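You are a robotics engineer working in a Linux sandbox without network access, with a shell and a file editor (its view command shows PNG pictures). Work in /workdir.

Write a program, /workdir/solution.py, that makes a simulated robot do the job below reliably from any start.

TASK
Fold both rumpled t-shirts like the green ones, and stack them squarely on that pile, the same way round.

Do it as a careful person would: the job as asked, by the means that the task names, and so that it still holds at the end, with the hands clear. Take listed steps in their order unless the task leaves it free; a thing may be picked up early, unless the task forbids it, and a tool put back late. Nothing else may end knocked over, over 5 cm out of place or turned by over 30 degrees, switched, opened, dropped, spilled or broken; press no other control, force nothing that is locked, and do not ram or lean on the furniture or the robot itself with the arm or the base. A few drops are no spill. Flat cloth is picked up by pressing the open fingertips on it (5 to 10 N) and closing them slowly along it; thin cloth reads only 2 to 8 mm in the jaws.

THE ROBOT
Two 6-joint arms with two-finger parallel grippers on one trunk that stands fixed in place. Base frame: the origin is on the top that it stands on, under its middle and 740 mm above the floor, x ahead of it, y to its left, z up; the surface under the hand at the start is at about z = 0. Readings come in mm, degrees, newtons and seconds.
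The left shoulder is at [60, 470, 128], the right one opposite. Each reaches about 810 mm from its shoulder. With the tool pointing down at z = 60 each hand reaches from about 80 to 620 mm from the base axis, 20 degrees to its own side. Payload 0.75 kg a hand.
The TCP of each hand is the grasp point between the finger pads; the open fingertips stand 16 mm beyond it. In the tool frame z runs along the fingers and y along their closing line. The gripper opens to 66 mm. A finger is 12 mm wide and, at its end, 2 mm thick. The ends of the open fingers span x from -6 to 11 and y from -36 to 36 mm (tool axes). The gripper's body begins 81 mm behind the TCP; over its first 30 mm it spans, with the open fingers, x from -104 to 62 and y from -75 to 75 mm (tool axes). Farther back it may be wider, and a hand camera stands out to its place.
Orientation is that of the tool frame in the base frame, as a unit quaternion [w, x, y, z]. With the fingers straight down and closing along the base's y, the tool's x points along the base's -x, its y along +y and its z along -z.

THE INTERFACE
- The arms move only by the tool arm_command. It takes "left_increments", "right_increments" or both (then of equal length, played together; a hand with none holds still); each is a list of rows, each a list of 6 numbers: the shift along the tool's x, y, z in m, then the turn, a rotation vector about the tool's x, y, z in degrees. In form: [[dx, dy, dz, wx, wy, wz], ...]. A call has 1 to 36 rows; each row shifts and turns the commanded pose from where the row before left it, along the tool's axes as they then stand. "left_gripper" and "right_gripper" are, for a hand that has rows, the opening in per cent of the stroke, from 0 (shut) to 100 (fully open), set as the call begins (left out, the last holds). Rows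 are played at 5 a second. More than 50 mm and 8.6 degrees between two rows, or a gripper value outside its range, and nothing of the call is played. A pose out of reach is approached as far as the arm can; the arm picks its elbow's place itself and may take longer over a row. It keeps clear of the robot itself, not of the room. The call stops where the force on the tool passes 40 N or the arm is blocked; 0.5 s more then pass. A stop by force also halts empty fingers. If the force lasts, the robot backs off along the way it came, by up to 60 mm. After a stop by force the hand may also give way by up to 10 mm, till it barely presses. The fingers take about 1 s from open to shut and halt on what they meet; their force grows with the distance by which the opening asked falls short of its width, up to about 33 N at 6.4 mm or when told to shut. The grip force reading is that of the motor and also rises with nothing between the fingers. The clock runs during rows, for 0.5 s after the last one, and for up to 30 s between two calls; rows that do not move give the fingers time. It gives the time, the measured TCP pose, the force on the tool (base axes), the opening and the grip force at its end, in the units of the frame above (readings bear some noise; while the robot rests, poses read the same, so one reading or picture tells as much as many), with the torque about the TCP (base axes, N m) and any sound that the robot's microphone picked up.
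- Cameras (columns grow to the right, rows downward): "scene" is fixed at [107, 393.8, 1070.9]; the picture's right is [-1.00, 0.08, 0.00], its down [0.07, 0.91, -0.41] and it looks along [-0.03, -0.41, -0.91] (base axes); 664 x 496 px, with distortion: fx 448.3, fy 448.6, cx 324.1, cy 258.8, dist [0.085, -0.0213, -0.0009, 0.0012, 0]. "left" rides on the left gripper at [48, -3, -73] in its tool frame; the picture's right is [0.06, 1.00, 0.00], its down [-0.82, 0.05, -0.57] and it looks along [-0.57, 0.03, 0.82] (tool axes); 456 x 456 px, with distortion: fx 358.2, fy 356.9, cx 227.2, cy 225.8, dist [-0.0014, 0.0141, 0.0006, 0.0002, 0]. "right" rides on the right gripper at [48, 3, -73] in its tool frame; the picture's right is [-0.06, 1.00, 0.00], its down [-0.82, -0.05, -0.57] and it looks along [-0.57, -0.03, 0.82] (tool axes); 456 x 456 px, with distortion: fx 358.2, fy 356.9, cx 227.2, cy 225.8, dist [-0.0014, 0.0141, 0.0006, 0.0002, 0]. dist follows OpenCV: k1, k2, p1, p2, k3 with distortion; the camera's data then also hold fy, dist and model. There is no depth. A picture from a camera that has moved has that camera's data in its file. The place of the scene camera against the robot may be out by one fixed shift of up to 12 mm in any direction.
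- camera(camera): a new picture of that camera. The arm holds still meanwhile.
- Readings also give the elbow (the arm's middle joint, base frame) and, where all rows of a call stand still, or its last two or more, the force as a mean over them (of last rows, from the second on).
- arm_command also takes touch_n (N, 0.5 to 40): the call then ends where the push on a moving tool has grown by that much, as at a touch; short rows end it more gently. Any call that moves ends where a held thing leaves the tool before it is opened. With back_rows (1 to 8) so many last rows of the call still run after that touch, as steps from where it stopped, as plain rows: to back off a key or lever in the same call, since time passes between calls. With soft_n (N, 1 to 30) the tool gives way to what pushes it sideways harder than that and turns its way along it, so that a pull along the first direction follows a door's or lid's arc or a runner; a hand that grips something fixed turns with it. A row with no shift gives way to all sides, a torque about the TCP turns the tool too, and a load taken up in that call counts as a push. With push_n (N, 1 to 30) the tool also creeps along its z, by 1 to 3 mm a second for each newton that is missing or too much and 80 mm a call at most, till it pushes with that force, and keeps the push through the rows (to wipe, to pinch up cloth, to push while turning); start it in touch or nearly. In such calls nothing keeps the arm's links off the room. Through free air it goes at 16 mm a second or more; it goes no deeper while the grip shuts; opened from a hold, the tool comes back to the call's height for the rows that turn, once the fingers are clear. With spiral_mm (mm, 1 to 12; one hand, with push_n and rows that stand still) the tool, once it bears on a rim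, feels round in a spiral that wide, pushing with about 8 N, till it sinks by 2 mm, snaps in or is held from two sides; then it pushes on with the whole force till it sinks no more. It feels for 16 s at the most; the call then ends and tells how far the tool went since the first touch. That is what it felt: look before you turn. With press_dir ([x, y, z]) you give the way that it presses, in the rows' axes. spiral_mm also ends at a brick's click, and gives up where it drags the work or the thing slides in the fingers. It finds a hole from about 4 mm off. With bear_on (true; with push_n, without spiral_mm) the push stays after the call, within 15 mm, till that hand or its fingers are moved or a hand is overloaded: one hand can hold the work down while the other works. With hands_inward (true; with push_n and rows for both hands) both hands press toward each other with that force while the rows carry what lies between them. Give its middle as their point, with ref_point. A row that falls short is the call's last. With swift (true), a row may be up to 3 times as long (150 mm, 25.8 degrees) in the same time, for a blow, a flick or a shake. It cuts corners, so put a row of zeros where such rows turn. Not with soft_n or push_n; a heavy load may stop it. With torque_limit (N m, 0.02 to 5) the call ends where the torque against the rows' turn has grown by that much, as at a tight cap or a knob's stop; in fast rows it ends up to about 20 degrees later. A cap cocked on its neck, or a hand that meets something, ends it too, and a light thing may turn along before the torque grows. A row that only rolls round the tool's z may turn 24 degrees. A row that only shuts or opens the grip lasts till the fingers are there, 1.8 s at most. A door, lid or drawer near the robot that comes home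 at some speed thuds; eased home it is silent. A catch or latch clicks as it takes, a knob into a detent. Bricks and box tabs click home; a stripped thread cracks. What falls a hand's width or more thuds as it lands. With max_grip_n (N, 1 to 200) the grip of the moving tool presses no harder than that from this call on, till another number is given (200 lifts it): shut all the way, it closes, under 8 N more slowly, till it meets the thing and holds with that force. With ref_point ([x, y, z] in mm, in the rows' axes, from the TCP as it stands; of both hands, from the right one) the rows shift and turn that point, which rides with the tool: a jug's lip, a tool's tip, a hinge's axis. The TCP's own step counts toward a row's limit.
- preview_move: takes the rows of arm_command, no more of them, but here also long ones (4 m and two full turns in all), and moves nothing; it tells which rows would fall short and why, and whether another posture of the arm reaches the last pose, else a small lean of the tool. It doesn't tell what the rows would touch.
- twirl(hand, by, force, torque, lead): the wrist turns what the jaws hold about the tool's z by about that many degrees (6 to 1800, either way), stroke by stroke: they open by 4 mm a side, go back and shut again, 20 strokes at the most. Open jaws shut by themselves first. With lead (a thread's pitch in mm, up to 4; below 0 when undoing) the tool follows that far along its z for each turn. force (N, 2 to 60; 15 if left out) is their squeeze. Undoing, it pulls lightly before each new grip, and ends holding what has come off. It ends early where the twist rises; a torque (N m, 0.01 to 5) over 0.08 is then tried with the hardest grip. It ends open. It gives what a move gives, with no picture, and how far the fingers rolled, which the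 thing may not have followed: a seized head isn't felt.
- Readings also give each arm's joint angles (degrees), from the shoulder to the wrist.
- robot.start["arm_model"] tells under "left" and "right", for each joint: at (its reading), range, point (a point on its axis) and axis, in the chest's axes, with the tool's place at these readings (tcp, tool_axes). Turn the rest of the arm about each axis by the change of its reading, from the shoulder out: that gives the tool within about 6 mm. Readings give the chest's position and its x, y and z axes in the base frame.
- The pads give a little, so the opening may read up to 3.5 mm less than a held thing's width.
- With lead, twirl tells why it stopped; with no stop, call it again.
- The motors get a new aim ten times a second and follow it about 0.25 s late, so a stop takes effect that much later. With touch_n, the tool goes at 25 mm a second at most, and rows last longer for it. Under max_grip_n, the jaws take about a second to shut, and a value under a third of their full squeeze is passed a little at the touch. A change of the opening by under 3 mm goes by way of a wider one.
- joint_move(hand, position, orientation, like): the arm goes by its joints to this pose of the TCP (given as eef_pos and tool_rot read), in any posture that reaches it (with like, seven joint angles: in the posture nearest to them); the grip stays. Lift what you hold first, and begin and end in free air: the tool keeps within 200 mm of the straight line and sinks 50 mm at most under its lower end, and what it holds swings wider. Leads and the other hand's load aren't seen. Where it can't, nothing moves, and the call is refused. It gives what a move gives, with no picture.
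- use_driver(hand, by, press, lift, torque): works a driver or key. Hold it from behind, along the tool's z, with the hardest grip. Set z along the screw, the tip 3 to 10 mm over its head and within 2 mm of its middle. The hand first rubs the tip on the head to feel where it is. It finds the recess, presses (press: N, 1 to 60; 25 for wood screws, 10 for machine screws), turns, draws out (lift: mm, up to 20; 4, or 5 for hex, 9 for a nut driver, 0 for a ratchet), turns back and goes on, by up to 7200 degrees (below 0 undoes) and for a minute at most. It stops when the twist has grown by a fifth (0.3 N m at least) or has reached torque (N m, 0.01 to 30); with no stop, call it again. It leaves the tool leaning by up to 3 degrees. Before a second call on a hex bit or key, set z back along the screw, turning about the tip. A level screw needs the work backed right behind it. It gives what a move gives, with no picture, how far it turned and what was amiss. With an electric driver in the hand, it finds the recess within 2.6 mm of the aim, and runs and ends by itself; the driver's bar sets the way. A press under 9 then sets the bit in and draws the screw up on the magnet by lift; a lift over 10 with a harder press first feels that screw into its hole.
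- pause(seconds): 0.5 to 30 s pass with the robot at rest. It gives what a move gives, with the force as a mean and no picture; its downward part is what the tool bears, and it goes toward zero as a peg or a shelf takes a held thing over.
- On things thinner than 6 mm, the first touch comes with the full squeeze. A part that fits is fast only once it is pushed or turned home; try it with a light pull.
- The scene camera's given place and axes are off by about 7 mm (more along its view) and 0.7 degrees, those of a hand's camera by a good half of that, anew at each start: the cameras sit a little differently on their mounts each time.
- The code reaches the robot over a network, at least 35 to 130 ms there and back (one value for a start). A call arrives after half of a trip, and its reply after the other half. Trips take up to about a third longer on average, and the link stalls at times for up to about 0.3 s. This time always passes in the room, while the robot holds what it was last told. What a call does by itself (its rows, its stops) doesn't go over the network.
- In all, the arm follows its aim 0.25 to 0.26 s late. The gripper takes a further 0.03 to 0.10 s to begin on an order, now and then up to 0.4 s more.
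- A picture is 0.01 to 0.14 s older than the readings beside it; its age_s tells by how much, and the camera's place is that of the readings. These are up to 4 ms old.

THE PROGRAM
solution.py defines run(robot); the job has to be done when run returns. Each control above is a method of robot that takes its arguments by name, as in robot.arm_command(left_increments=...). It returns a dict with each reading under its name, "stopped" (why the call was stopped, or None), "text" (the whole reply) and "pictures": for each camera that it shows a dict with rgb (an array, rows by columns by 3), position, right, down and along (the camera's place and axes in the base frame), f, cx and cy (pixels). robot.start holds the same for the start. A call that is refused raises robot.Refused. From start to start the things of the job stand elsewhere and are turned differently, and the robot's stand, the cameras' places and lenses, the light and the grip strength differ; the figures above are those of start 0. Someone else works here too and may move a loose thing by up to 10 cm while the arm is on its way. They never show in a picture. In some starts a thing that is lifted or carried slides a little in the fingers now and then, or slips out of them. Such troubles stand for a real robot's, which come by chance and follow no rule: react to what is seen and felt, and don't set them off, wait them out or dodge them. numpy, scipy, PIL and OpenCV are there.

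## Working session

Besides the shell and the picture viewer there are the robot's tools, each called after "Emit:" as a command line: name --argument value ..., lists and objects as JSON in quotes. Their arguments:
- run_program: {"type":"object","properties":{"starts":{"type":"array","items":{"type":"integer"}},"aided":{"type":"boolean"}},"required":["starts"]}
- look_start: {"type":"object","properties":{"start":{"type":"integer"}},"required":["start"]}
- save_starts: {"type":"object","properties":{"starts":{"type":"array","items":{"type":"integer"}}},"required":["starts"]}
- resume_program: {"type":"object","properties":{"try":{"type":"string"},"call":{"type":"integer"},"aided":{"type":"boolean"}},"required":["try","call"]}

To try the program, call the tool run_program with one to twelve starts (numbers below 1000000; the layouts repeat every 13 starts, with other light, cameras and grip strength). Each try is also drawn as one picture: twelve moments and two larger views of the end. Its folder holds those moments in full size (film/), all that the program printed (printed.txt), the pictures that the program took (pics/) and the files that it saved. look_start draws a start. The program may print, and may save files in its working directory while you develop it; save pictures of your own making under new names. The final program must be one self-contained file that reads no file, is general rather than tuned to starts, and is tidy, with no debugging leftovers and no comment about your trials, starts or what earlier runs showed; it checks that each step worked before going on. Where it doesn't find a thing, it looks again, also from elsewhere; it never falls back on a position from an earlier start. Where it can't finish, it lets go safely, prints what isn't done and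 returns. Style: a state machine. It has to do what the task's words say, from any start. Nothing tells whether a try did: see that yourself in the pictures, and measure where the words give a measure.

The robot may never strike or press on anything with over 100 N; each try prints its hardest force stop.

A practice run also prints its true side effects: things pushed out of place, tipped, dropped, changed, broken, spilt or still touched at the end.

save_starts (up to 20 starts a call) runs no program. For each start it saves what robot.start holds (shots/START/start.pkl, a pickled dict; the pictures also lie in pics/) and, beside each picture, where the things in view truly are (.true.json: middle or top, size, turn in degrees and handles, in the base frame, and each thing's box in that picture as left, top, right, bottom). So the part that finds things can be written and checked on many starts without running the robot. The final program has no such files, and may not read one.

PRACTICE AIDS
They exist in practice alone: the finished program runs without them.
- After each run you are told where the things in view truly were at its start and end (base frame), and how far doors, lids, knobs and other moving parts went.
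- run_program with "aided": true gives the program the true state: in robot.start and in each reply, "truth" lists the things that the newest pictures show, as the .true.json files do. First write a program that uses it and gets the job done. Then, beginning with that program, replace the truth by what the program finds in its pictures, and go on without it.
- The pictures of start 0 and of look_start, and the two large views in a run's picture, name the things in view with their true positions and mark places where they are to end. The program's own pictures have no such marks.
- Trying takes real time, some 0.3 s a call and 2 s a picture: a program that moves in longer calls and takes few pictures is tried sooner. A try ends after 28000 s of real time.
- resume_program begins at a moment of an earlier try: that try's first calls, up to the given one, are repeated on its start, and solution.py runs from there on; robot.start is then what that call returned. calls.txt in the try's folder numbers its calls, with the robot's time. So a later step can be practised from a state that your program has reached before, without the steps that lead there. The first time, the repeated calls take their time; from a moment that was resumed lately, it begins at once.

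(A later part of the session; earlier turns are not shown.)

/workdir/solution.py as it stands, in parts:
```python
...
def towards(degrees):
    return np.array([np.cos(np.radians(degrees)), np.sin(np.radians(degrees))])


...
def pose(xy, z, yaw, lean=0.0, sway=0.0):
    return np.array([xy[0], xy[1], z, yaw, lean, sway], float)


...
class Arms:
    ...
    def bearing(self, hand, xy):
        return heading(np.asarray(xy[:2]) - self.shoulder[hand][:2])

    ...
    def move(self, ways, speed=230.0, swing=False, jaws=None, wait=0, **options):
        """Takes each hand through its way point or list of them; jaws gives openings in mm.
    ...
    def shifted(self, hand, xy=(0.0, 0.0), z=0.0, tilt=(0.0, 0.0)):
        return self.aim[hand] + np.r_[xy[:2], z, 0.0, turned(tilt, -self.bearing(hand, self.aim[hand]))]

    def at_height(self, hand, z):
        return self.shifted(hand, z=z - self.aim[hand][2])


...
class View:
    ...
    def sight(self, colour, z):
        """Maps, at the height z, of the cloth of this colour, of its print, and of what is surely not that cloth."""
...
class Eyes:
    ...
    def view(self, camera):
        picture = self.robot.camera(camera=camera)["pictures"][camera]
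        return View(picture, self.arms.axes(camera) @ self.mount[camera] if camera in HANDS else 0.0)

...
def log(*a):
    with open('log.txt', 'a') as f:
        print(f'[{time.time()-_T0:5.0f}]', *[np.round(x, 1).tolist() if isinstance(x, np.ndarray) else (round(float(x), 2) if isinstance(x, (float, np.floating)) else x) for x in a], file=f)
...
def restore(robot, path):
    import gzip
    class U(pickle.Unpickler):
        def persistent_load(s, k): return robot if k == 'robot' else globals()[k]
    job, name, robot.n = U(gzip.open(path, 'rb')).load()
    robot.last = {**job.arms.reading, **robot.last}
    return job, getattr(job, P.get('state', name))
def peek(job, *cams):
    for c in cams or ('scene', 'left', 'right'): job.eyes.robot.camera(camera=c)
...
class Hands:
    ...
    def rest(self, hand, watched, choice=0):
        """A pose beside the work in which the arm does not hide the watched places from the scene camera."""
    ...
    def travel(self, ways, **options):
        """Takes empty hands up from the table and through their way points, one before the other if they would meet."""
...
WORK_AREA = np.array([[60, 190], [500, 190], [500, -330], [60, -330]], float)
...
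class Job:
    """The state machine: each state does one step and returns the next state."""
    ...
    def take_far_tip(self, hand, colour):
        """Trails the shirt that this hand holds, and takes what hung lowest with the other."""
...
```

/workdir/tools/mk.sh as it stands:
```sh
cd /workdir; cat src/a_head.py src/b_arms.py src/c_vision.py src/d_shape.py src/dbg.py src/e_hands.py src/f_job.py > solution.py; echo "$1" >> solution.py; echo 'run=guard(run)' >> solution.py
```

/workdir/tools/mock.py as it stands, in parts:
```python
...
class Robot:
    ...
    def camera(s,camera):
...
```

```bash
cd /workdir; cut -c1-200 runs/025_start86/log.txt | grep -v traced; python3 - <<'E'
import cv2,numpy as np,glob
fs=sorted(glob.glob('runs/025_start86/pics/*_left.png'))
ims=[cv2.imread(f) for f in fs]
ims=[np.clip(255*(i/255.)**0.6,0,255).astype(np.uint8) for i in ims]
cv2.imwrite('pics/m1.png',np.hstack(ims[:4]))
E
```

```text
[   14]    #98 t=161.0 l n=1 p=[383.6, 146.0, 92.2] F=[-0.4, 0.4, 0.2] o=2.2 ff=33.1 left_gripper=0 right_gripper=0 
[   14]    #98 t=161.0 r n=1 p=[133.8, 160.6, 86.1] F=[1.0, 3.8, -1.5] o=0.0 ff=24.4 left_gripper=0 right_gripper=0 
[   14] [True, False]
[   14] SETBACK Snagged('left')
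[   14] STATE work_free
[   36]    #99 t=164.1 r n=12 p=[386.5, -471.2, 206.1] F=[3.2, 0.1, 1.1] o=0.0 ff=23.1 swift=True 
[   36]    resync right [-4.6, 1.1, 9.9, -0.3, 0.0, -0.2]
[   66]    #100 t=167.7 l n=15 p=[353.1, -5.9, 54.9] F=[-3.3, 5.4, 0.1] o=2.2 ff=33.0  
[   80]    #101 t=169.0 l n=1 p=[356.3, -7.6, 41.5] F=[1.6, -1.6, 2.5] o=45.4 ff=0.0 left_gripper=68 right_gripper=68 
[   80]    #101 t=169.0 r n=1 p=[380.4, -470.5, 210.9] F=[4.0, 0.5, 0.5] o=44.6 ff=0.0 left_gripper=68 right_gripper=68 
[  106]    #102 t=171.4 l n=9 p=[356.9, -8.3, 38.4] F=[-0.3, 0.5, 4.4] o=45.2 ff=0.1 push_n=4 
[  108]    #103 pic left
[  156]    #104 t=174.7 l n=13 p=[352.6, -52.0, 39.4] F=[-3.3, 6.5, 0.8] o=44.5 ff=0.1  
[  159]    #105 pic left
[  171]    #106 t=175.6 l n=1 p=[354.6, -51.2, 39.1] F=[-3.3, 5.4, 0.1] o=44.5 ff=0.1 left_gripper=68 right_gripper=68 
[  171]    #106 t=175.6 r n=1 p=[379.7, -470.4, 211.0] F=[2.2, -0.1, 0.1] o=44.6 ff=0.0 left_gripper=68 right_gripper=68 
[  186]    #107 t=176.8 l n=2 p=[354.8, -50.6, 98.0] F=[4.7, -7.0, -0.4] o=44.5 ff=0.1  
[  186]    #107 t=176.8 r n=2 p=[377.7, -470.4, 287.1] F=[-3.5, -0.2, -3.0] o=44.6 ff=0.1  
[  205]    #108 t=178.4 l n=1 p=[354.9, -51.1, 100.3] F=[1.5, -2.4, -0.3] o=2.0 ff=32.8 left_gripper=0 right_gripper=0 
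[  205]    #108 t=178.4 r n=1 p=[378.1, -469.8, 287.2] F=[-2.5, -0.3, -2.3] o=0.0 ff=24.2 left_gripper=0 right_gripper=0 
[  205] empty? [2.0, 0.0]
[  205] SETBACK Snagged('left')
[  205] STATE work_free
[  219]    #109 t=179.6 r n=3 p=[381.0, -469.7, 213.1] F=[2.7, 0.1, 1.7] o=0.0 ff=23.7 swift=True 
[  219]    resync right [1.0, -0.3, 2.9, 0.5, 0.2, -0.0]
[  235]    #110 t=181.0 l n=4 p=[354.9, -52.2, 64.8] F=[-0.9, -0.4, 1.8] o=2.0 ff=33.5  
[  253]    #111 t=182.3 l n=1 p=[355.2, -52.4, 48.5] F=[0.6, -0.7, 1.4] o=44.8 ff=0.1 left_gripper=68 right_gripper=68 
[  253]    #111 t=182.3 r n=1 p=[381.3, -470.1, 209.9] F=[3.0, -0.6, 1.8] o=45.4 ff=0.0 left_gripper=68 right_gripper=68 
[  292]    #112 t=184.7 l n=9 p=[357.0, -55.9, 29.4] F=[-1.4, 3.6, 3.9] o=45.0 ff=0.5 push_n=4 
[  295]    #113 pic left
[  384]    #114 t=189.6 l n=20 p=[364.4, -11.1, 24.7] F=[4.1, -7.4, 2.8] o=44.8 ff=0.1  
[  387]    #115 pic left
[  402]    #116 t=190.4 l n=1 p=[364.0, -10.3, 24.7] F=[5.0, -6.6, 2.1] o=44.8 ff=0.1 left_gripper=68 right_gripper=68 
[  402]    #116 t=190.4 r n=1 p=[380.8, -470.1, 209.6] F=[0.9, -0.2, 0.2] o=45.4 ff=0.0 left_gripper=68 right_gripper=68 
[  420]    #117 t=191.5 l n=2 p=[360.0, -8.6, 89.5] F=[0.5, -1.3, -2.6] o=44.8 ff=0.0  
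[  420]    #117 t=191.5 r n=2 p=[378.2, -470.1, 285.3] F=[-3.4, 0.0, -2.6] o=45.4 ff=0.0  
[  436]    #118 t=192.9 l n=1 p=[360.3, -9.0, 93.6] F=[1.9, -4.1, 0.5] o=2.2 ff=30.3 left_gripper=0 right_gripper=0 
[  436]    #118 t=192.9 r n=1 p=[378.5, -470.2, 286.1] F=[-2.7, -0.2, -2.7] o=0.0 ff=26.0 left_gripper=0 right_gripper=0 
[  436] empty? [2.2, 0.0]
[  436] SETBACK Snagged('left')
[  436] STATE finish
[  476]    #119 t=195.4 l n=9 p=[382.0, 469.6, 215.2] F=[3.8, 0.1, 0.1] o=2.2 ff=29.7 swift=True 
[  476]    #119 t=195.4 r n=9 p=[380.2, -470.2, 210.4] F=[2.8, -0.4, 1.3] o=0.0 ff=26.1 swift=True 
[  476]    resync left [-0.4, 0.3, 0.8, -0.5, -0.9, -0.3]
[  476]    resync right [1.8, 0.2, 5.6, -0.3, 0.5, 0.1]
[  479]    #120 pic scene
```

View /workdir/pics/m1.png

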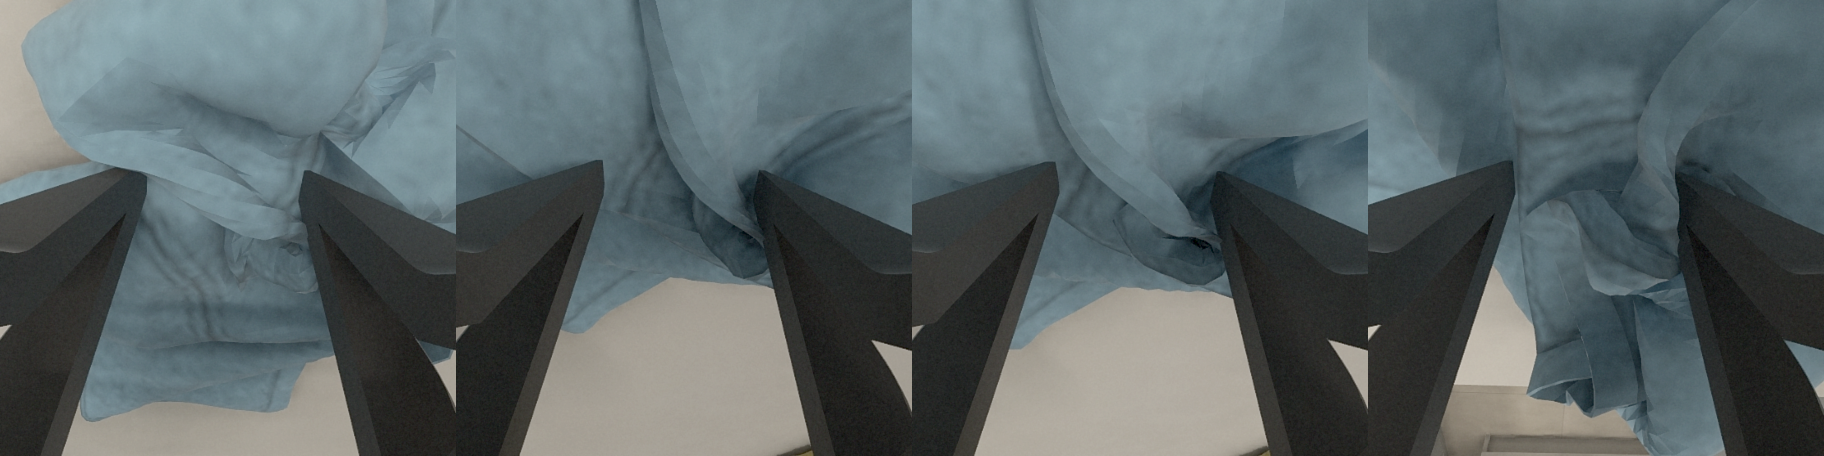

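```bash
cd /workdir; f() { echo "== $1"; sed -n "$2p" runs/$1/log.txt | grep -v "resync\|traced\|match\|look\|text" | sed 's/_gripper//g; s/swift=True/sw/' | cut -c1-150; }; f 019_start51 78,132; f 022_start85 895,934
```

```text
== 019_start51
[  522]    #48 t=69.1 l n=7 p=[313.5, 110.3, 304.5] F=[3.1, -5.9, 1.8] o=2.9 ff=33.1 touch_n=7 
[  522]    #48 t=69.1 r n=7 p=[313.1, -263.9, 304.8] F=[0.9, 2.2, -0.8] o=5.5 ff=3.6 touch_n=7 
[  522] stretched 330.71 362.87
[  559]    #49 t=73.7 l n=19 p=[182.8, 153.5, 19.0] F=[1.6, -3.7, -1.0] o=2.7 ff=32.8  
[  559]    #49 t=73.7 r n=19 p=[171.7, -216.8, 24.2] F=[1.3, 3.2, 1.8] o=5.5 ff=3.9  
[  568]    #50 t=74.7 l n=1 p=[181.5, 153.8, 18.8] F=[0.1, -1.3, -1.4] o=21.7 ff=0.0 left=33 right=33 
[  568]    #50 t=74.7 r n=1 p=[171.0, -216.8, 24.0] F=[0.3, 1.6, -0.8] o=21.7 ff=0.0 left=33 right=33 
[  575]    #51 t=75.7 l n=2 p=[180.7, 156.8, 88.9] F=[-0.3, -0.5, -2.2] o=21.7 ff=0.0  
[  575]    #51 t=75.7 r n=2 p=[169.0, -217.1, 93.9] F=[0.8, 1.5, -1.8] o=21.7 ff=0.1  
[  575] STATE assess
[  599]    #52 t=78.5 l n=11 p=[379.4, 471.5, 215.1] F=[-2.7, -0.5, -1.8] o=21.7 ff=0.1 sw 
[  599]    #52 t=78.5 r n=11 p=[381.0, -469.9, 209.5] F=[-3.1, 0.4, -1.6] o=21.7 ff=0.1 sw 
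[  602]    #53 pic scene
[  621]    #54 t=80.3 l n=4 p=[352.7, 335.4, 211.3] F=[-2.8, 1.6, -1.2] o=21.7 ff=0.0 sw 
[  621]    #54 t=80.3 r n=4 p=[362.7, -579.4, 268.4] F=[-0.6, 1.5, -2.2] o=21.7 ff=0.0 sw 
[  623]    #55 pic scene
[  643]    #56 t=81.8 r n=4 p=[305.2, -548.1, 281.8] F=[3.1, -1.2, 1.2] o=65.9 ff=0.1 sw right=100 
[  646]    #57 pic right
[  646] patched [405.8, -580.0] [-2.0, -34.0] 0.79
[  646] STATE unfurl
[  647] pinch {'right': [314.0, -348.0, 22.0, -40.0, 0.0, 0.0]} 372.78
[  692]    #58 t=85.1 r n=8 p=[319.6, -351.2, 70.7] F=[0.5, -0.3, 1.6] o=44.1 ff=0.1 sw right=67 
[  694]    #59 pic scene
[  694] SETBACK Missed('the shirt has been moved')
[  694] STATE recover
[  698]    #60 pic scene
[  712]    #61 t=86.7 l n=1 p=[353.9, 335.0, 211.8] F=[0.6, -0.6, 0.4] o=44.6 ff=0.1 left=68 right=68 
[  712]    #61 t=86.7 r n=1 p=[320.0, -351.8, 70.2] F=[0.5, 0.0, 2.8] o=45.0 ff=0.1 left=68 right=68 
[  722]    #62 t=87.7 l n=2 p=[351.6, 335.5, 283.5] F=[-1.9, 0.7, -2.1] o=44.6 ff=0.0  
[  722]    #62 t=87.7 r n=2 p=[317.3, -353.1, 137.1] F=[0.3, 0.3, -1.7] o=45.0 ff=0.0  
[  722] STATE assess
[  757]    #63 t=90.5 l n=11 p=[384.3, 467.6, 211.8] F=[2.0, 0.1, 2.4] o=44.6 ff=0.1 sw 
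[  757]    #63 t=90.5 r n=11 p=[171.1, -169.6, 208.8] F=[-1.6, -2.8, -2.5] o=45.0 ff=0.1 sw 
[  759]    #64 pic scene
[  788]    #65 t=93.2 l n=10 p=[351.0, 335.6, 207.6] F=[2.5, -0.8, 0.5] o=44.6 ff=0.0 sw 
[  788]    #65 t=93.2 r n=10 p=[366.1, -576.2, 265.1] F=[-2.1, 0.7, -1.9] o=45.0 ff=0.1 sw 
[  790]    #66 pic scene
[  810]    #67 t=94.8 r n=4 p=[295.6, -546.7, 280.5] F=[2.2, -0.5, 0.9] o=65.9 ff=0.1 sw right=100 
[  811]    #68 pic right
[  811] patched [394.8, -579.2] [-2.0, -60.0] 0.82
[  812] open? 0.43 [335.9, -662.1] 88.62 print 0.0 collar 84.53 widths [198.1, 112.1, 164.2] lengths [297.4, 126.6] sleeves [-33.3, -27.0]
[  812] STATE open_out
[  812] lie 0.76 hems [None, None] [[262.0, -358.0], None]
== 022_start85
[ 3489]    #370 t=517.1 r n=20 p=[136.7, -201.7, 23.7] F=[0.8, 3.0, 0.4] o=1.9 ff=33.3  
[ 3501]    #371 t=518.1 l n=1 p=[122.6, 81.6, 22.2] F=[-0.5, -2.4, 5.0] o=22.3 ff=0.1 left=33 right=33 
[ 3501]    #371 t=518.1 r n=1 p=[135.3, -204.1, 22.2] F=[0.6, 0.7, -1.4] o=21.9 ff=0.0 left=33 right=33 
[ 3510]    #372 t=519.0 l n=1 p=[123.4, 90.2, 22.3] F=[1.0, -5.1, 4.9] o=22.3 ff=0.0  
[ 3510]    #372 t=519.0 r n=1 p=[133.4, -210.9, 22.9] F=[0.3, 3.7, -1.2] o=21.9 ff=0.0  
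[ 3518]    #373 t=519.8 l n=1 p=[121.3, 104.2, 20.7] F=[0.0, -1.6, 3.3] o=22.5 ff=0.0  
[ 3518]    #373 t=519.8 r n=1 p=[129.9, -221.4, 23.8] F=[0.0, 2.6, -1.3] o=21.9 ff=0.0  
[ 3529]    #374 t=521.1 l n=3 p=[120.7, 116.3, 88.0] F=[-0.1, -0.4, -2.1] o=22.5 ff=0.0  
[ 3529]    #374 t=521.1 r n=3 p=[129.4, -227.2, 96.3] F=[-0.3, -1.3, -1.3] o=21.9 ff=0.0  
[ 3529] STATE assess
[ 3568]    #375 t=526.0 l n=21 p=[382.2, 449.9, 197.9] F=[-0.4, 0.1, -2.2] o=22.5 ff=0.1 sw 
[ 3568]    #375 t=526.0 r n=21 p=[377.3, -441.9, 200.7] F=[-4.0, 0.2, -1.9] o=21.9 ff=0.0 sw 
[ 3570]    #376 pic scene
[ 3570] open? 0.55 [281.3, -398.3] 68.13 print 0.0 collar 131.93 widths [232.9, 222.1, 221.4] lengths [213.6, 322.6] sleeves [-17.3, 55.3]
[ 3570] STATE open_out
[ 3571] lie 0.78 hems [None, [442.0, -486.0]] [[408.0, -38.0], None]
[ 3571] STATE unfurl
[ 3572] pinch {'right': [425.0, -67.0, 22.0, 75.0, 0.0, 0.0]} 295.68
[ 3616]    #377 t=530.8 r n=11 p=[430.2, -63.4, 69.0] F=[0.5, 0.7, 2.6] o=43.9 ff=0.1 sw right=67 
[ 3618]    #378 pic scene
[ 3618] SETBACK Missed('the shirt has been moved')
[ 3618] STATE recover
[ 3620]    #379 pic scene
[ 3628]    #380 t=532.4 l n=1 p=[382.0, 469.4, 209.9] F=[-0.1, 0.1, -2.1] o=45.4 ff=0.1 left=68 right=68 
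[ 3628]    #380 t=532.4 r n=1 p=[429.9, -64.1, 66.0] F=[1.8, 1.7, 1.7] o=44.9 ff=0.1 left=68 right=68 
[ 3634]    #381 t=533.4 l n=2 p=[380.1, 469.8, 286.9] F=[-2.4, -0.2, -1.2] o=45.4 ff=0.0  
[ 3634]    #381 t=533.4 r n=2 p=[428.4, -64.4, 123.5] F=[0.6, 0.0, -1.7] o=44.9 ff=0.1  
[ 3634] STATE assess
[ 3653]    #382 t=535.9 l n=9 p=[381.8, 469.9, 216.5] F=[1.9, 0.6, 1.4] o=45.4 ff=0.1 sw 
[ 3653]    #382 t=535.9 r n=9 p=[386.6, -470.2, 210.5] F=[3.8, 0.5, 0.9] o=44.9 ff=0.1 sw 
[ 3654]    #383 pic scene
[ 3655] open? 0.46 [500.3, -154.8] -137.06 print 0.0 collar -21.33 widths [87.7, 226.6, 274.7] lengths [128.5, 83.6] sleeves [142.9, -1.7]
```

```bash
cd /workdir; f() { echo "== $1"; sed -n "$2p" runs/$1/log.txt | grep -v "resync\|traced\|match\|look\|text" | sed 's/_gripper//g; s/swift=True/sw/' | cut -c1-150; }; f 020_start70 184,277; f 021_start79 117,231
```

```text
== 020_start70
[  993]    #90 t=135.2 r n=20 p=[112.7, -204.5, 22.7] F=[1.0, 4.9, 2.2] o=2.5 ff=26.7  
[ 1005]    #91 t=136.6 l n=1 p=[121.3, 84.9, 17.5] F=[1.7, -2.8, 0.1] o=21.7 ff=0.1 left=33 right=33 
[ 1005]    #91 t=136.6 r n=1 p=[113.0, -204.2, 22.9] F=[0.0, -0.4, 0.2] o=22.3 ff=0.0 left=33 right=33 
[ 1010]    #92 t=137.3 l n=1 p=[113.1, 91.4, 15.5] F=[0.5, -4.2, -1.2] o=22.0 ff=0.1  
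[ 1010]    #92 t=137.3 r n=1 p=[107.1, -213.0, 19.9] F=[2.6, 4.5, 2.8] o=22.0 ff=0.1  
[ 1016]    #93 t=138.1 l n=1 p=[109.8, 109.4, 16.1] F=[0.6, -4.7, -1.9] o=21.7 ff=0.0  
[ 1016]    #93 t=138.1 r n=1 p=[96.8, -230.5, 23.6] F=[1.2, 3.0, -1.4] o=22.3 ff=0.0  
[ 1022]    #94 t=139.1 l n=2 p=[105.5, 115.0, 86.5] F=[-0.2, 0.9, -1.8] o=21.7 ff=0.2  
[ 1022]    #94 t=139.1 r n=2 p=[94.3, -233.0, 95.3] F=[0.0, 0.0, -1.1] o=22.3 ff=0.0  
[ 1022] STATE assess
[ 1060]    #95 t=142.4 l n=13 p=[381.6, 476.2, 208.5] F=[-0.3, 0.0, -2.3] o=21.7 ff=0.1 sw 
[ 1060]    #95 t=142.4 r n=13 p=[380.0, -474.3, 206.9] F=[-3.4, 0.6, -1.4] o=22.3 ff=0.1 sw 
[ 1063]    #96 pic scene
[ 1063] STATE unfurl
[ 1064] pinch {'left': [320.0, 116.0, 22.0, -111.0, 0.0, 0.0]} 243.46
[ 1125]    #97 t=146.3 l n=13 p=[326.1, 115.3, 73.8] F=[0.3, -0.2, 1.9] o=43.7 ff=0.2 sw left=67 
[ 1127]    #98 pic scene
[ 1127] SETBACK Missed('the shirt has been moved')
[ 1127] STATE recover
[ 1132]    #99 pic scene
[ 1149]    #100 t=147.8 l n=1 p=[326.7, 116.3, 72.1] F=[-0.8, 0.2, 0.2] o=45.0 ff=0.1 left=68 right=68 
[ 1149]    #100 t=147.8 r n=1 p=[382.0, -471.9, 209.6] F=[-2.4, 0.1, -0.9] o=45.3 ff=0.0 left=68 right=68 
[ 1163]    #101 t=148.8 l n=2 p=[323.6, 118.6, 131.8] F=[0.5, 0.6, -1.8] o=45.0 ff=0.3  
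[ 1163]    #101 t=148.8 r n=2 p=[382.3, -471.5, 284.8] F=[-2.5, 0.0, -3.1] o=45.3 ff=0.0  
[ 1163] STATE assess
[ 1205]    #102 t=151.7 l n=11 p=[385.0, 470.0, 219.6] F=[3.1, -1.0, 1.0] o=45.0 ff=0.0 sw 
[ 1205]    #102 t=151.7 r n=11 p=[385.6, -472.1, 211.6] F=[2.4, 0.5, 2.0] o=45.3 ff=0.1 sw 
[ 1209]    #103 pic scene
[ 1209] STATE unfurl
[ 1210] pinch {'left': [326.0, 121.0, 22.0, -109.0, 0.0, 0.0]} 251.74
[ 1267]    #104 t=155.8 l n=13 p=[326.3, 118.6, 68.0] F=[0.7, -1.5, 1.7] o=45.0 ff=0.1 sw left=67 
[ 1269]    #105 pic scene
[ 1272]    #106 pic left
[ 1290]    #107 t=157.3 l n=3 p=[330.8, 113.7, 31.5] F=[0.0, -1.5, 1.1] o=45.0 ff=0.0  
[ 1323]    #108 t=159.4 l n=5 p=[330.2, 114.4, 18.2] F=[-1.0, -0.2, 6.3] o=43.7 ff=0.1 push_n=6 
[ 1323] contact left miss [-1.5, 0.8] z 2.19 F 6.3
[ 1354]    #109 t=160.7 l n=4 p=[331.0, 114.2, 17.0] F=[-0.3, -0.3, 10.1] o=8.1 ff=25.6 left=0 
[ 1354] pinched left miss [-20.5, 13.4] 0.99 8.1
[ 1422]    #110 t=164.4 l n=15 p=[293.1, -149.7, 486.8] F=[-1.4, 5.2, -2.1] o=7.4 ff=23.7 sw 
[ 1422]    #110 t=164.4 r n=15 p=[382.3, -472.0, 208.8] F=[4.6, 0.4, 0.9] o=45.3 ff=0.1 sw 
[ 1470]    #111 t=168.3 l n=17 p=[144.4, 215.0, 129.4] F=[1.1, -3.4, -0.2] o=6.5 ff=21.5  
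[ 1472]    #112 pic scene
[ 1472] pinch {'right': [282.0, 81.0, 22.0, 106.0, 8.0, 6.0]} 184.26
[ 1507]    #113 t=171.8 r n=13 p=[285.0, 79.6, 41.3] F=[0.9, 1.2, 1.2] o=44.3 ff=0.0 sw right=67 
[ 1508]    #114 pic scene
[ 1511]    #115 pic right
[ 1522]    #116 t=173.2 r n=2 p=[282.4, 85.9, 24.5] F=[-3.1, -7.2, 1.6] o=44.3 ff=0.2  
[ 1536]    #117 t=174.7 r n=5 p=[283.9, 94.6, 22.2] F=[-1.8, -3.3, 6.8] o=44.6 ff=0.4 push_n=6 
[ 1536] contact right miss [-2.4, -4.6] z 6.12 F 6.8
[ 1552]    #118 t=176.1 r n=4 p=[278.2, 99.4, 22.5] F=[-0.5, 0.7, 8.9] o=3.7 ff=26.9 right=0 
[ 1552] pinched right miss [-11.9, -25.6] 6.43 3.7
[ 1552] span 207.03
[ 1568]    #119 t=177.4 l n=1 p=[143.9, 216.0, 128.7] F=[0.3, -2.4, -0.2] o=54.2 ff=0.1 left=83 
[ 1578]    #120 t=178.4 l n=2 p=[142.7, 217.5, 199.3] F=[0.3, -0.1, -3.1] o=54.2 ff=0.0  
[ 1622]    #121 t=182.3 l n=19 p=[369.9, 420.1, 211.6] F=[-1.0, -7.4, 0.8] o=53.0 ff=0.0 sw STOP stopped in row 17 (right hand): the force on the tool
[ 1622]    #121 t=182.3 r n=19 p=[258.0, 120.5, 277.2] F=[2.4, 4.8, -3.3] o=3.1 ff=27.4 sw STOP stopped in row 17 (right hand): the force on the tool 
[ 1622] SETBACK Blocked('stopped in row 17 (right hand): the force on the tool passed its limit at 40 N (the readings are from after the stop); the co
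[ 1622] STATE recover
[ 1624]    #122 pic scene
[ 1634]    #123 t=183.6 l n=3 p=[377.4, 441.9, 216.0] F=[-9.3, -16.9, 0.5] o=51.5 ff=0.2 sw 
[ 1653]    #124 t=184.8 r n=10 p=[262.4, 107.7, 241.6] F=[-0.6, -1.7, -1.0] o=2.8 ff=27.0  STOP stopped in row 3 (right hand): the force on the tool p
[ 1653] SETBACK Blocked('stopped in row 3 (right hand): the force on the tool passed its limit at 40 N (the readings are from after the stop); the com
[ 1653] STATE recover
[ 1655]    #125 pic scene
[ 1698]    #126 t=187.6 r n=11 p=[265.4, -6.2, 80.5] F=[0.4, 0.5, 1.1] o=2.8 ff=27.3  
[ 1725]    #127 t=188.9 l n=1 p=[381.8, 469.3, 213.8] F=[1.4, 0.2, 2.2] o=45.3 ff=0.0 left=68 right=68 
[ 1725]    #127 t=188.9 r n=1 p=[266.0, -6.0, 79.7] F=[0.5, 0.2, 1.1] o=45.3 ff=0.0 left=68 right=68 
[ 1743]    #128 t=189.8 l n=2 p=[379.8, 470.0, 283.9] F=[-3.9, -0.1, -2.5] o=45.3 ff=0.0  
[ 1743]    #128 t=189.8 r n=2 p=[261.8, -9.4, 136.8] F=[-0.1, 0.7, -2.0] o=45.3 ff=0.0  
[ 1743] STATE assess
[ 1758]    #129 t=192.7 l n=11 p=[382.9, 470.5, 211.4] F=[2.8, -0.5, 0.2] o=45.3 ff=0.1 sw 
[ 1758]    #129 t=192.7 r n=11 p=[382.1, -469.6, 209.0] F=[2.4, 0.1, -0.2] o=45.3 ff=0.0 sw 
[ 1760]    #130 pic scene
== 021_start79
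[  858] STATE unfurl
[  859] pinch {'right': [140.0, -234.0, 22.0, -4.0, 0.0, 0.0]} 181.6
[  892]    #67 t=106.1 r n=9 p=[147.8, -234.9, 69.3] F=[0.1, 0.4, 1.6] o=44.2 ff=0.1 sw right=67 
[  894]    #68 pic scene
[  896]    #69 pic right
[  905]    #70 t=107.8 r n=3 p=[136.4, -218.1, 30.8] F=[-0.5, 0.3, 1.7] o=44.2 ff=0.1  
[  917]    #71 t=109.4 r n=5 p=[136.3, -218.1, 20.0] F=[-0.4, -0.3, 2.4] o=44.2 ff=0.1 push_n=6 
[  928]    #72 t=110.5 r n=3 p=[136.7, -216.7, 17.3] F=[0.8, -0.9, 13.2] o=44.5 ff=0.7 push_n=6 
[  928] contact right miss [-0.7, -1.6] z 1.3 F 13.2
[  960]    #73 t=113.3 r n=4 p=[137.2, -215.5, 17.0] F=[1.8, 0.0, 10.7] o=4.7 ff=33.4 right=0 
[  960] pinched right miss [5.8, 17.9] 0.99 4.7
[ 1007]    #74 t=116.6 l n=13 p=[382.2, 470.5, 209.8] F=[-2.7, -0.3, -2.0] o=22.1 ff=0.0 sw 
[ 1007]    #74 t=116.6 r n=13 p=[200.8, 85.2, 492.8] F=[-2.7, -4.3, -4.0] o=4.4 ff=33.2 sw 
[ 1046]    #75 t=120.2 r n=15 p=[339.2, -286.0, 134.9] F=[-0.3, 0.3, 2.2] o=4.2 ff=33.2  
[ 1048]    #76 pic scene
[ 1049] pinch {'left': [327.0, -86.0, 22.0, -86.0, 19.0, -8.0]} 214.14
[ 1082]    #77 t=123.9 l n=12 p=[335.6, -79.6, 39.4] F=[1.2, -1.4, 1.2] o=43.9 ff=0.1 sw left=67 
[ 1085]    #78 pic scene
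[ 1091]    #79 pic left
[ 1103]    #80 t=125.4 l n=2 p=[323.0, -68.6, 12.9] F=[2.6, -2.0, -0.6] o=43.9 ff=0.1  
[ 1120]    #81 t=127.0 l n=5 p=[322.7, -76.4, 12.7] F=[-3.8, 9.5, 6.2] o=43.7 ff=0.1 push_n=6 
[ 1120] contact left miss [0.1, 4.4] z -3.05 F 6.2
[ 1142]    #82 t=128.9 l n=4 p=[327.9, -77.2, 12.6] F=[-2.0, 6.3, 3.2] o=3.9 ff=32.7 left=0 
[ 1142] pinched left miss [16.8, 6.6] -3.12 3.9
[ 1142] span 237.63
[ 1166]    #83 t=130.3 r n=1 p=[339.1, -286.9, 133.5] F=[-1.0, -1.1, 0.9] o=55.4 ff=0.0 right=83 
[ 1182]    #84 t=131.3 r n=2 p=[339.7, -286.3, 199.8] F=[0.0, 0.8, -1.9] o=55.4 ff=0.1  
[ 1241]    #85 t=134.3 l n=12 p=[299.2, -150.5, 471.2] F=[2.2, -5.9, -6.0] o=3.6 ff=33.1 sw 
[ 1241]    #85 t=134.3 r n=12 p=[386.2, -456.2, 214.5] F=[-0.5, 6.4, 7.2] o=56.4 ff=3.6 sw 
[ 1268]    #86 t=136.7 l n=17 p=[257.2, -36.2, 266.4] F=[1.1, -3.4, -1.5] o=3.6 ff=32.8  STOP stopped in row 9 (left hand): the force on the tool pass
[ 1268] SETBACK Blocked('stopped in row 9 (left hand): the force on the tool passed its limit at 40 N (the readings are from after the stop); the comm
[ 1268] STATE recover
[ 1270]    #87 pic scene
[ 1295]    #88 t=138.8 l n=7 p=[262.6, -48.9, 82.2] F=[0.2, -3.0, 2.6] o=3.6 ff=33.2  
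[ 1313]    #89 t=140.2 l n=1 p=[261.9, -47.3, 77.5] F=[-0.1, 1.3, 1.4] o=45.0 ff=0.1 left=68 right=68 
[ 1313]    #89 t=140.2 r n=1 p=[385.2, -451.8, 213.9] F=[-1.0, 0.0, -0.9] o=45.2 ff=0.1 left=68 right=68 
[ 1322]    #90 t=141.2 l n=2 p=[260.1, -44.6, 133.8] F=[-0.1, 0.2, -2.2] o=45.0 ff=0.0  
[ 1322]    #90 t=141.2 r n=2 p=[382.7, -455.0, 288.8] F=[-2.7, 0.3, -2.3] o=45.2 ff=0.0  
[ 1322] STATE assess
[ 1350]    #91 t=143.9 l n=10 p=[388.6, 465.5, 214.4] F=[4.0, -0.4, 0.8] o=45.0 ff=0.1 sw 
[ 1350]    #91 t=143.9 r n=10 p=[387.0, -453.6, 215.1] F=[2.6, -0.2, 2.3] o=45.2 ff=0.1 sw 
[ 1353]    #92 pic scene
[ 1353] STATE unfurl
[ 1354] pinch {'right': [325.0, -207.0, 22.0, 101.0, 0.0, 0.0]} 284.17
[ 1403]    #93 t=148.4 r n=13 p=[325.5, -204.1, 69.3] F=[0.3, 0.0, 0.5] o=44.2 ff=0.1 sw right=67 
[ 1404]    #94 pic scene
[ 1407]    #95 pic right
[ 1418]    #96 t=150.2 r n=4 p=[308.2, -189.9, 29.2] F=[1.1, -0.4, 0.6] o=44.2 ff=0.0  
[ 1429]    #97 t=151.8 r n=5 p=[308.2, -188.6, 18.0] F=[0.2, -0.8, 6.0] o=44.2 ff=0.0 push_n=6 
[ 1429] contact right miss [-1.9, -0.1] z 2.01 F 6.0
[ 1445]    #98 t=153.2 r n=4 p=[308.2, -187.1, 17.7] F=[0.9, 0.0, 11.7] o=4.7 ff=15.1 right=0 
[ 1445] pinched right miss [17.9, 8.0] 1.7 4.7
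[ 1480]    #99 t=156.5 l n=13 p=[380.0, 470.9, 209.3] F=[3.5, 0.7, 1.3] o=45.0 ff=0.0 sw 
[ 1480]    #99 t=156.5 r n=13 p=[189.7, 88.3, 493.3] F=[-0.5, -4.2, -4.8] o=3.6 ff=33.3 sw 
[ 1510]    #100 t=160.2 r n=15 p=[338.0, -282.6, 137.0] F=[0.8, -0.1, 0.9] o=3.4 ff=32.9  
[ 1512]    #101 pic scene
[ 1512] SETBACK Setback("the shirt's far tip is not to be seen")
[ 1512] STATE recover
[ 1517]    #102 pic scene
[ 1555]    #103 t=164.3 r n=15 p=[337.2, -127.9, 68.0] F=[0.3, -0.4, 1.5] o=3.4 ff=32.8  
[ 1601]    #104 t=169.9 l n=1 p=[379.1, 470.5, 209.1] F=[2.0, 0.1, 0.3] o=45.0 ff=0.1 left=68 right=68 
[ 1601]    #104 t=169.9 r n=1 p=[337.0, -128.4, 65.4] F=[0.5, -0.2, 1.0] o=45.5 ff=0.2 left=68 right=68 
[ 1610]    #105 t=170.9 l n=2 p=[376.9, 470.6, 280.7] F=[-1.3, -0.7, -1.8] o=45.0 ff=0.0  
[ 1610]    #105 t=170.9 r n=2 p=[334.8, -130.7, 125.9] F=[0.3, 0.1, -1.7] o=45.5 ff=0.1  
[ 1610] STATE assess
[ 1631]    #106 t=173.4 l n=9 p=[378.9, 470.6, 211.2] F=[2.2, -0.1, 1.5] o=45.0 ff=0.1 sw 
[ 1631]    #106 t=173.4 r n=9 p=[386.9, -471.4, 210.8] F=[3.8, 0.5, -0.3] o=45.5 ff=0.1 sw 
[ 1633]    #107 pic scene
[ 1633] STATE unfurl
[ 1634] pinch {'right': [421.0, -245.0, 22.0, 63.0, 0.0, 0.0]} 366.42
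[ 1669]    #108 t=176.9 r n=10 p=[419.8, -239.8, 72.9] F=[0.3, 0.5, 1.0] o=44.5 ff=0.1 sw right=67 
[ 1671]    #109 pic scene
[ 1671] SETBACK Missed('the shirt has been moved')
[ 1671] STATE recover
[ 1673]    #110 pic scene
[ 1680]    #111 t=178.0 l n=1 p=[379.6, 471.5, 210.9] F=[0.4, -0.1, 1.1] o=45.0 ff=0.1 left=68 right=68 
[ 1680]    #111 t=178.0 r n=1 p=[419.5, -240.1, 72.1] F=[0.9, 0.4, 1.6] o=44.5 ff=0.1 left=68 right=68 
[ 1691]    #112 t=179.0 l n=2 p=[380.1, 471.3, 284.7] F=[-3.2, -0.4, -2.3] o=45.0 ff=0.1  
[ 1691]    #112 t=179.0 r n=2 p=[417.0, -241.3, 131.0] F=[0.8, 0.1, -2.1] o=44.5 ff=0.0  
[ 1691] STATE assess
[ 1722]    #113 t=181.5 l n=9 p=[382.3, 471.2, 211.4] F=[2.7, 0.3, 2.1] o=45.0 ff=0.1 sw 
[ 1722]    #113 t=181.5 r n=9 p=[355.5, -576.7, 263.9] F=[1.5, 0.1, -1.6] o=44.5 ff=0.3 sw 
[ 1725]    #114 pic scene
[ 1725] open? 0.44 [290.6, -338.1] -35.11 print 2152.0 collar -62.42 widths [139.3, 176.5, 203.5] lengths [173.8, 57.0] sleeves [-20.4, 50.6]
```

```bash
cd /workdir; cat > src/x3.py <<'E'
def trials(self):
    arms, hands, h = self.arms, self.hands, 'left'
    place = np.array([290.0, 30.0]); b = arms.bearing(h, place)
    def stuck(name):
        arms.move({h: pose(place, 230, arms.aim[h][3])}, speed=400, swift=True)
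        a = self.eyes.view('scene').sight(self.shirt.colour, 4.0).cloth
        pa = self.eyes.robot.camera(camera=h)
        arms.move({h: pose(place + (-90, 40), 230, arms.aim[h][3])}, speed=400, swift=True)
        c = self.eyes.view('scene').sight(self.shirt.colour, 4.0)
        change = ((a ^ c.cloth)).sum() / max(1, a.sum())
        log('TRIED', name, change)
        return change > 0.12
    arms.move({h: arms.aim[h]}, jaws={h: 45.0})
    hands.travel({h: [pose(place, 220, b)], 'right': [hands.rest('right', WORK_AREA)]})
    for k, tw in enumerate((-70, 70)):
        arms.move({h: [pose(place, 40, b + tw), pose(place, 40, b + tw), pose(place, 170, b + tw), pose(place, 40, b - tw), pose(place, 40, b - tw)]}, speed=740, swift=True, wait=2)
    if not stuck('stabs'): return self.finish
    out = towards(b)
    for tw in (90, -90):
        arms.move({h: [pose(place - 130 * out, 200, b + tw, 20), pose(place - 60 * out, 50, b + tw, 50), pose(place + 230 * out, 50, b + tw, 58)]}, speed=400, swift=True, wait=1)
        arms.move({h: arms.shifted(h, z=150)}, speed=400, swift=True)
        if not stuck(f'plough {tw}'): return self.finish
    arms.move({h: arms.aim[h]}, jaws={h: 0.0})
    self.take_far_tip(h, self.shirt.colour)
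    lo = np.array([250.0, 110.0]); hi = np.array([290.0, -110.0]); b = arms.bearing(h, lo)
    arms.move({h: pose(lo, 25, b), 'right': pose(hi, 200, arms.aim['right'][3], 30)}, jaws={h: 60.0, 'right': 0.0})
    for tw in (90, -90):
        arms.move({h: pose(lo, 25, b + tw), 'right': arms.at_height('right', 220)}, speed=400, swift=True)
        try: arms.move({'right': arms.at_height('right', 480)}, speed=100)
        except Blocked as e: log('blocked', e); break
        finally: peek(self, 'left', 'scene')
    return self.finish
Job.trials = trials
def RESUME(robot):
    job, state = restore(robot, '/workdir/runs/022_start86/rec/state_097.gz')
    job.hands.colour = job.shirt.colour
    return job, job.trials
Job.finish = lambda s: None
LIMIT=2;MAXCLOCK=300;P=dict()
E
sh tools/mk.sh "$(cat src/x3.py)"; python3 -m py_compile solution.py
```

```text
(no output)
```

Emit:
resume_program --try "022_start86" --call 97

```text
start 86: the program ran to its end; ended at 227 s after 42 calls; force stops 0; side effects: tee blue is still touched; picture: runs/026_start86/film.png
truly, at the start (base frame, mm): yellow t-shirt middle [277.0, -397.0, 22.0], its own corners (two of the hem, then the upper outer ends) [[314.0, -388.0, 6.0], [328.0, -405.0, 2.0], [274.0, -341.0, 3.0], [330.0, -466.0, 1.0]], the middle of its top edge [231.0, -400.0, 4.0], 25% lying open; blue t-shirt middle [83.0, 235.0, 22.0], its own corners (two of the hem, then the upper outer ends) [[169.0, 243.0, 2.0], [88.0, 319.0, 1.0], [29.0, 305.0, 1.0], [185.0, 170.0, 1.0]], the middle of its top edge [22.0, 237.0, 2.0], 26% lying open; folded green t-shirt middle [350.0, 294.0, 30.0], turned 91.0 degrees; folded green t-shirt middle [344.0, 289.0, 10.0], turned 89.0 degrees; red plug middle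 [292.0, -698.0, 7.0], turned 0.0 degrees; grey plug middle [433.0, -705.0, 6.0], turned 0.0 degrees; black plug middle [339.0, -740.0, 6.0], turned 0.0 degrees; blue plug middle [386.0, -730.0, 7.0], turned 0.0 degrees
truly, at the end (base frame, mm): yellow t-shirt middle [358.0, -463.0, 21.0], its own corners (two of the hem, then the upper outer ends) [[385.0, -447.0, 11.0], [396.0, -464.0, 2.0], [354.0, -390.0, 3.0], [398.0, -516.0, 1.0]], the middle of its top edge [294.0, -456.0, 4.0], 26% lying open; blue t-shirt middle [294.0, -79.0, 241.0], its own corners (two of the hem, then the upper outer ends) [[250.0, -136.0, 237.0], [285.0, -102.0, 468.0], [256.0, -105.0, 191.0], [376.0, -55.0, 54.0]], the middle of its top edge [212.0, -61.0, 117.0], 15% lying open; folded green t-shirt middle [342.0, 289.0, 10.0], turned 89.0 degrees; folded green t-shirt middle [348.0, 295.0, 30.0], turned 92.0 degrees
Not done: only 0 of the 2 shirts folded and stacked.
```

```bash
cd /workdir; cut -c1-200 runs/026_start86/log.txt | grep -v traced; python3 - <<'E'
import cv2,numpy as np,glob
fs=sorted(glob.glob('runs/026_start86/pics/*_left.png'))
ims=[cv2.imread(f) for f in fs]
ims+=[cv2.imread(f)[20:476,60:516] for f in sorted(glob.glob('runs/026_start86/pics/*_scene.png'))[-3:]]
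ims=[np.clip(255*(i/255.)**0.6,0,255).astype(np.uint8) for i in ims]
print(len(ims))
cv2.imwrite('pics/m1.png',cv2.resize(np.vstack([np.hstack(ims[:4]),np.hstack(ims[4:8])]),None,fx=.8,fy=.8))
E
```

```text
[   10] STATE trials
[   23]    #98 t=161.2 l n=1 p=[383.7, 146.0, 92.3] F=[-0.4, 0.4, -2.1] o=45.2 ff=0.0 left_gripper=68 
[   23]    TIGHT -0.24
[   75]    #99 t=166.4 l n=21 p=[293.1, 27.8, 223.8] F=[-2.1, 5.1, -3.0] o=45.2 ff=0.1 swift=True 
[   75]    #99 t=166.4 r n=21 p=[385.2, -471.2, 206.4] F=[2.3, -0.6, -0.3] o=22.3 ff=0.0 swift=True 
[  118]    #100 t=170.3 l n=16 p=[299.1, 30.5, 49.1] F=[0.5, -1.1, 2.6] o=45.2 ff=0.1 swift=True 
[  155]    #101 t=173.6 l n=13 p=[297.9, 29.3, 47.1] F=[0.6, -0.7, 1.5] o=45.2 ff=0.1 swift=True 
[  167]    #102 t=174.8 l n=3 p=[293.5, 24.4, 220.1] F=[0.3, -1.4, -2.6] o=45.2 ff=0.1 swift=True 
[  169]    #103 pic scene
[  173]    #104 pic left
[  185]    #105 t=176.1 l n=2 p=[201.8, 63.1, 227.0] F=[1.6, -4.5, 2.1] o=45.2 ff=0.1 swift=True 
[  187]    #106 pic scene
[  187] TRIED stabs 0.33
[  248]    #107 t=181.2 l n=21 p=[399.6, -157.3, 45.8] F=[-1.4, 5.2, 1.7] o=45.2 ff=0.2 swift=True 
[  262]    #108 t=182.2 l n=2 p=[399.6, -160.9, 171.1] F=[0.2, -1.3, -1.9] o=45.2 ff=0.1 swift=True 
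[  278]    #109 t=183.8 l n=5 p=[296.9, 26.0, 222.9] F=[4.2, -6.2, 2.6] o=45.2 ff=0.0 swift=True 
[  280]    #110 pic scene
[  283]    #111 pic left
[  293]    #112 t=185.1 l n=2 p=[205.2, 65.9, 225.9] F=[2.3, -4.2, 0.8] o=45.2 ff=0.1 swift=True 
[  295]    #113 pic scene
[  295] TRIED plough 90 0.72
[  354]    #114 t=190.5 l n=23 p=[395.8, -160.0, 43.9] F=[-4.1, 6.4, 1.4] o=45.2 ff=0.1 swift=True 
[  367]    #115 t=191.5 l n=2 p=[397.2, -162.9, 172.4] F=[0.0, -0.7, -1.6] o=45.2 ff=0.1 swift=True 
[  389]    #116 t=193.2 l n=5 p=[293.8, 26.3, 223.1] F=[0.6, 0.1, -1.4] o=45.2 ff=0.2 swift=True 
[  390]    #117 pic scene
[  394]    #118 pic left
[  404]    #119 t=194.5 l n=2 p=[201.3, 63.8, 225.9] F=[1.2, -5.6, 2.3] o=45.2 ff=0.0 swift=True 
[  406]    #120 pic scene
[  406] TRIED plough -90 0.9
[  424]    #121 t=196.0 l n=1 p=[201.2, 65.2, 224.4] F=[0.6, -2.2, 0.4] o=2.0 ff=33.1 left_gripper=0 
[  465]    #122 t=199.1 l n=12 p=[289.0, -151.2, 478.8] F=[-1.4, 5.1, -3.6] o=1.4 ff=33.2 swift=True 
[  465]    #122 t=199.1 r n=12 p=[383.3, -471.0, 207.2] F=[0.6, 0.3, 0.5] o=22.3 ff=0.1 swift=True 
[  513]    #123 t=203.1 l n=17 p=[149.9, 215.8, 122.7] F=[1.2, -2.5, -0.4] o=1.4 ff=32.9  
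[  516]    #124 pic scene
[  516] pinch {'right': [217.0, -129.0, 22.0, 64.0, 0.0, 0.0]} 149.35
[  550]    #125 t=206.5 r n=10 p=[219.4, -128.5, 42.3] F=[0.8, 0.1, 1.0] o=44.3 ff=0.0 swift=True right_gripper=67 
[  553]    #126 pic scene
[  557]    #127 pic right
[  557] match right [218.6, -130.4] guess [-11.9, -11.2] got [-11.9, -11.2] 0.99
[  569]    #128 t=207.9 r n=2 p=[219.1, -127.5, 27.7] F=[0.0, 0.6, 1.5] o=44.3 ff=0.0  
[  588]    #129 t=209.5 r n=5 p=[217.9, -125.9, 17.9] F=[-0.1, -2.3, 9.0] o=44.3 ff=0.6 push_n=6 
[  588] contact right miss [-0.8, -0.9] z 1.89 F 9.0
[  606]    #130 t=210.9 r n=4 p=[223.4, -125.0, 18.1] F=[2.7, 0.6, 13.5] o=3.8 ff=3.7 right_gripper=0 
[  606] pinched right miss [-26.3, 7.6] 2.06 3.8
[  660]    #131 t=214.1 l n=13 p=[255.7, 111.9, 30.3] F=[-2.5, 3.8, 2.1] o=60.5 ff=0.1 left_gripper=91 right_gripper=0 
[  660]    #131 t=214.1 r n=13 p=[284.8, -117.8, 199.5] F=[0.4, 0.6, -1.8] o=2.3 ff=33.2 left_gripper=91 right_gripper=0 
[  699]    #132 t=216.4 l n=8 p=[258.4, 110.8, 29.8] F=[-0.5, -0.7, 1.9] o=60.5 ff=0.0 swift=True 
[  699]    #132 t=216.4 r n=8 p=[285.3, -117.1, 220.2] F=[0.4, 1.2, -2.4] o=2.3 ff=32.6 swift=True 
[  751]    #133 t=219.6 r n=13 p=[286.1, -115.2, 479.3] F=[0.6, 1.1, -1.3] o=2.3 ff=33.7  
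[  754]    #134 pic left
[  756]    #135 pic scene
[  794]    #136 t=223.5 l n=15 p=[257.4, 110.1, 29.4] F=[-0.2, 0.5, -0.5] o=59.6 ff=0.1 swift=True 
[  794]    #136 t=223.5 r n=15 p=[285.0, -115.4, 227.7] F=[1.5, 2.1, 1.2] o=2.3 ff=33.0 swift=True 
[  830]    #137 t=226.7 r n=13 p=[285.2, -114.7, 477.6] F=[0.1, -0.3, -2.0] o=2.3 ff=33.0  
[  832]    #138 pic left
[  835]    #139 pic scene
[  835] STATE <lambda>
8
```

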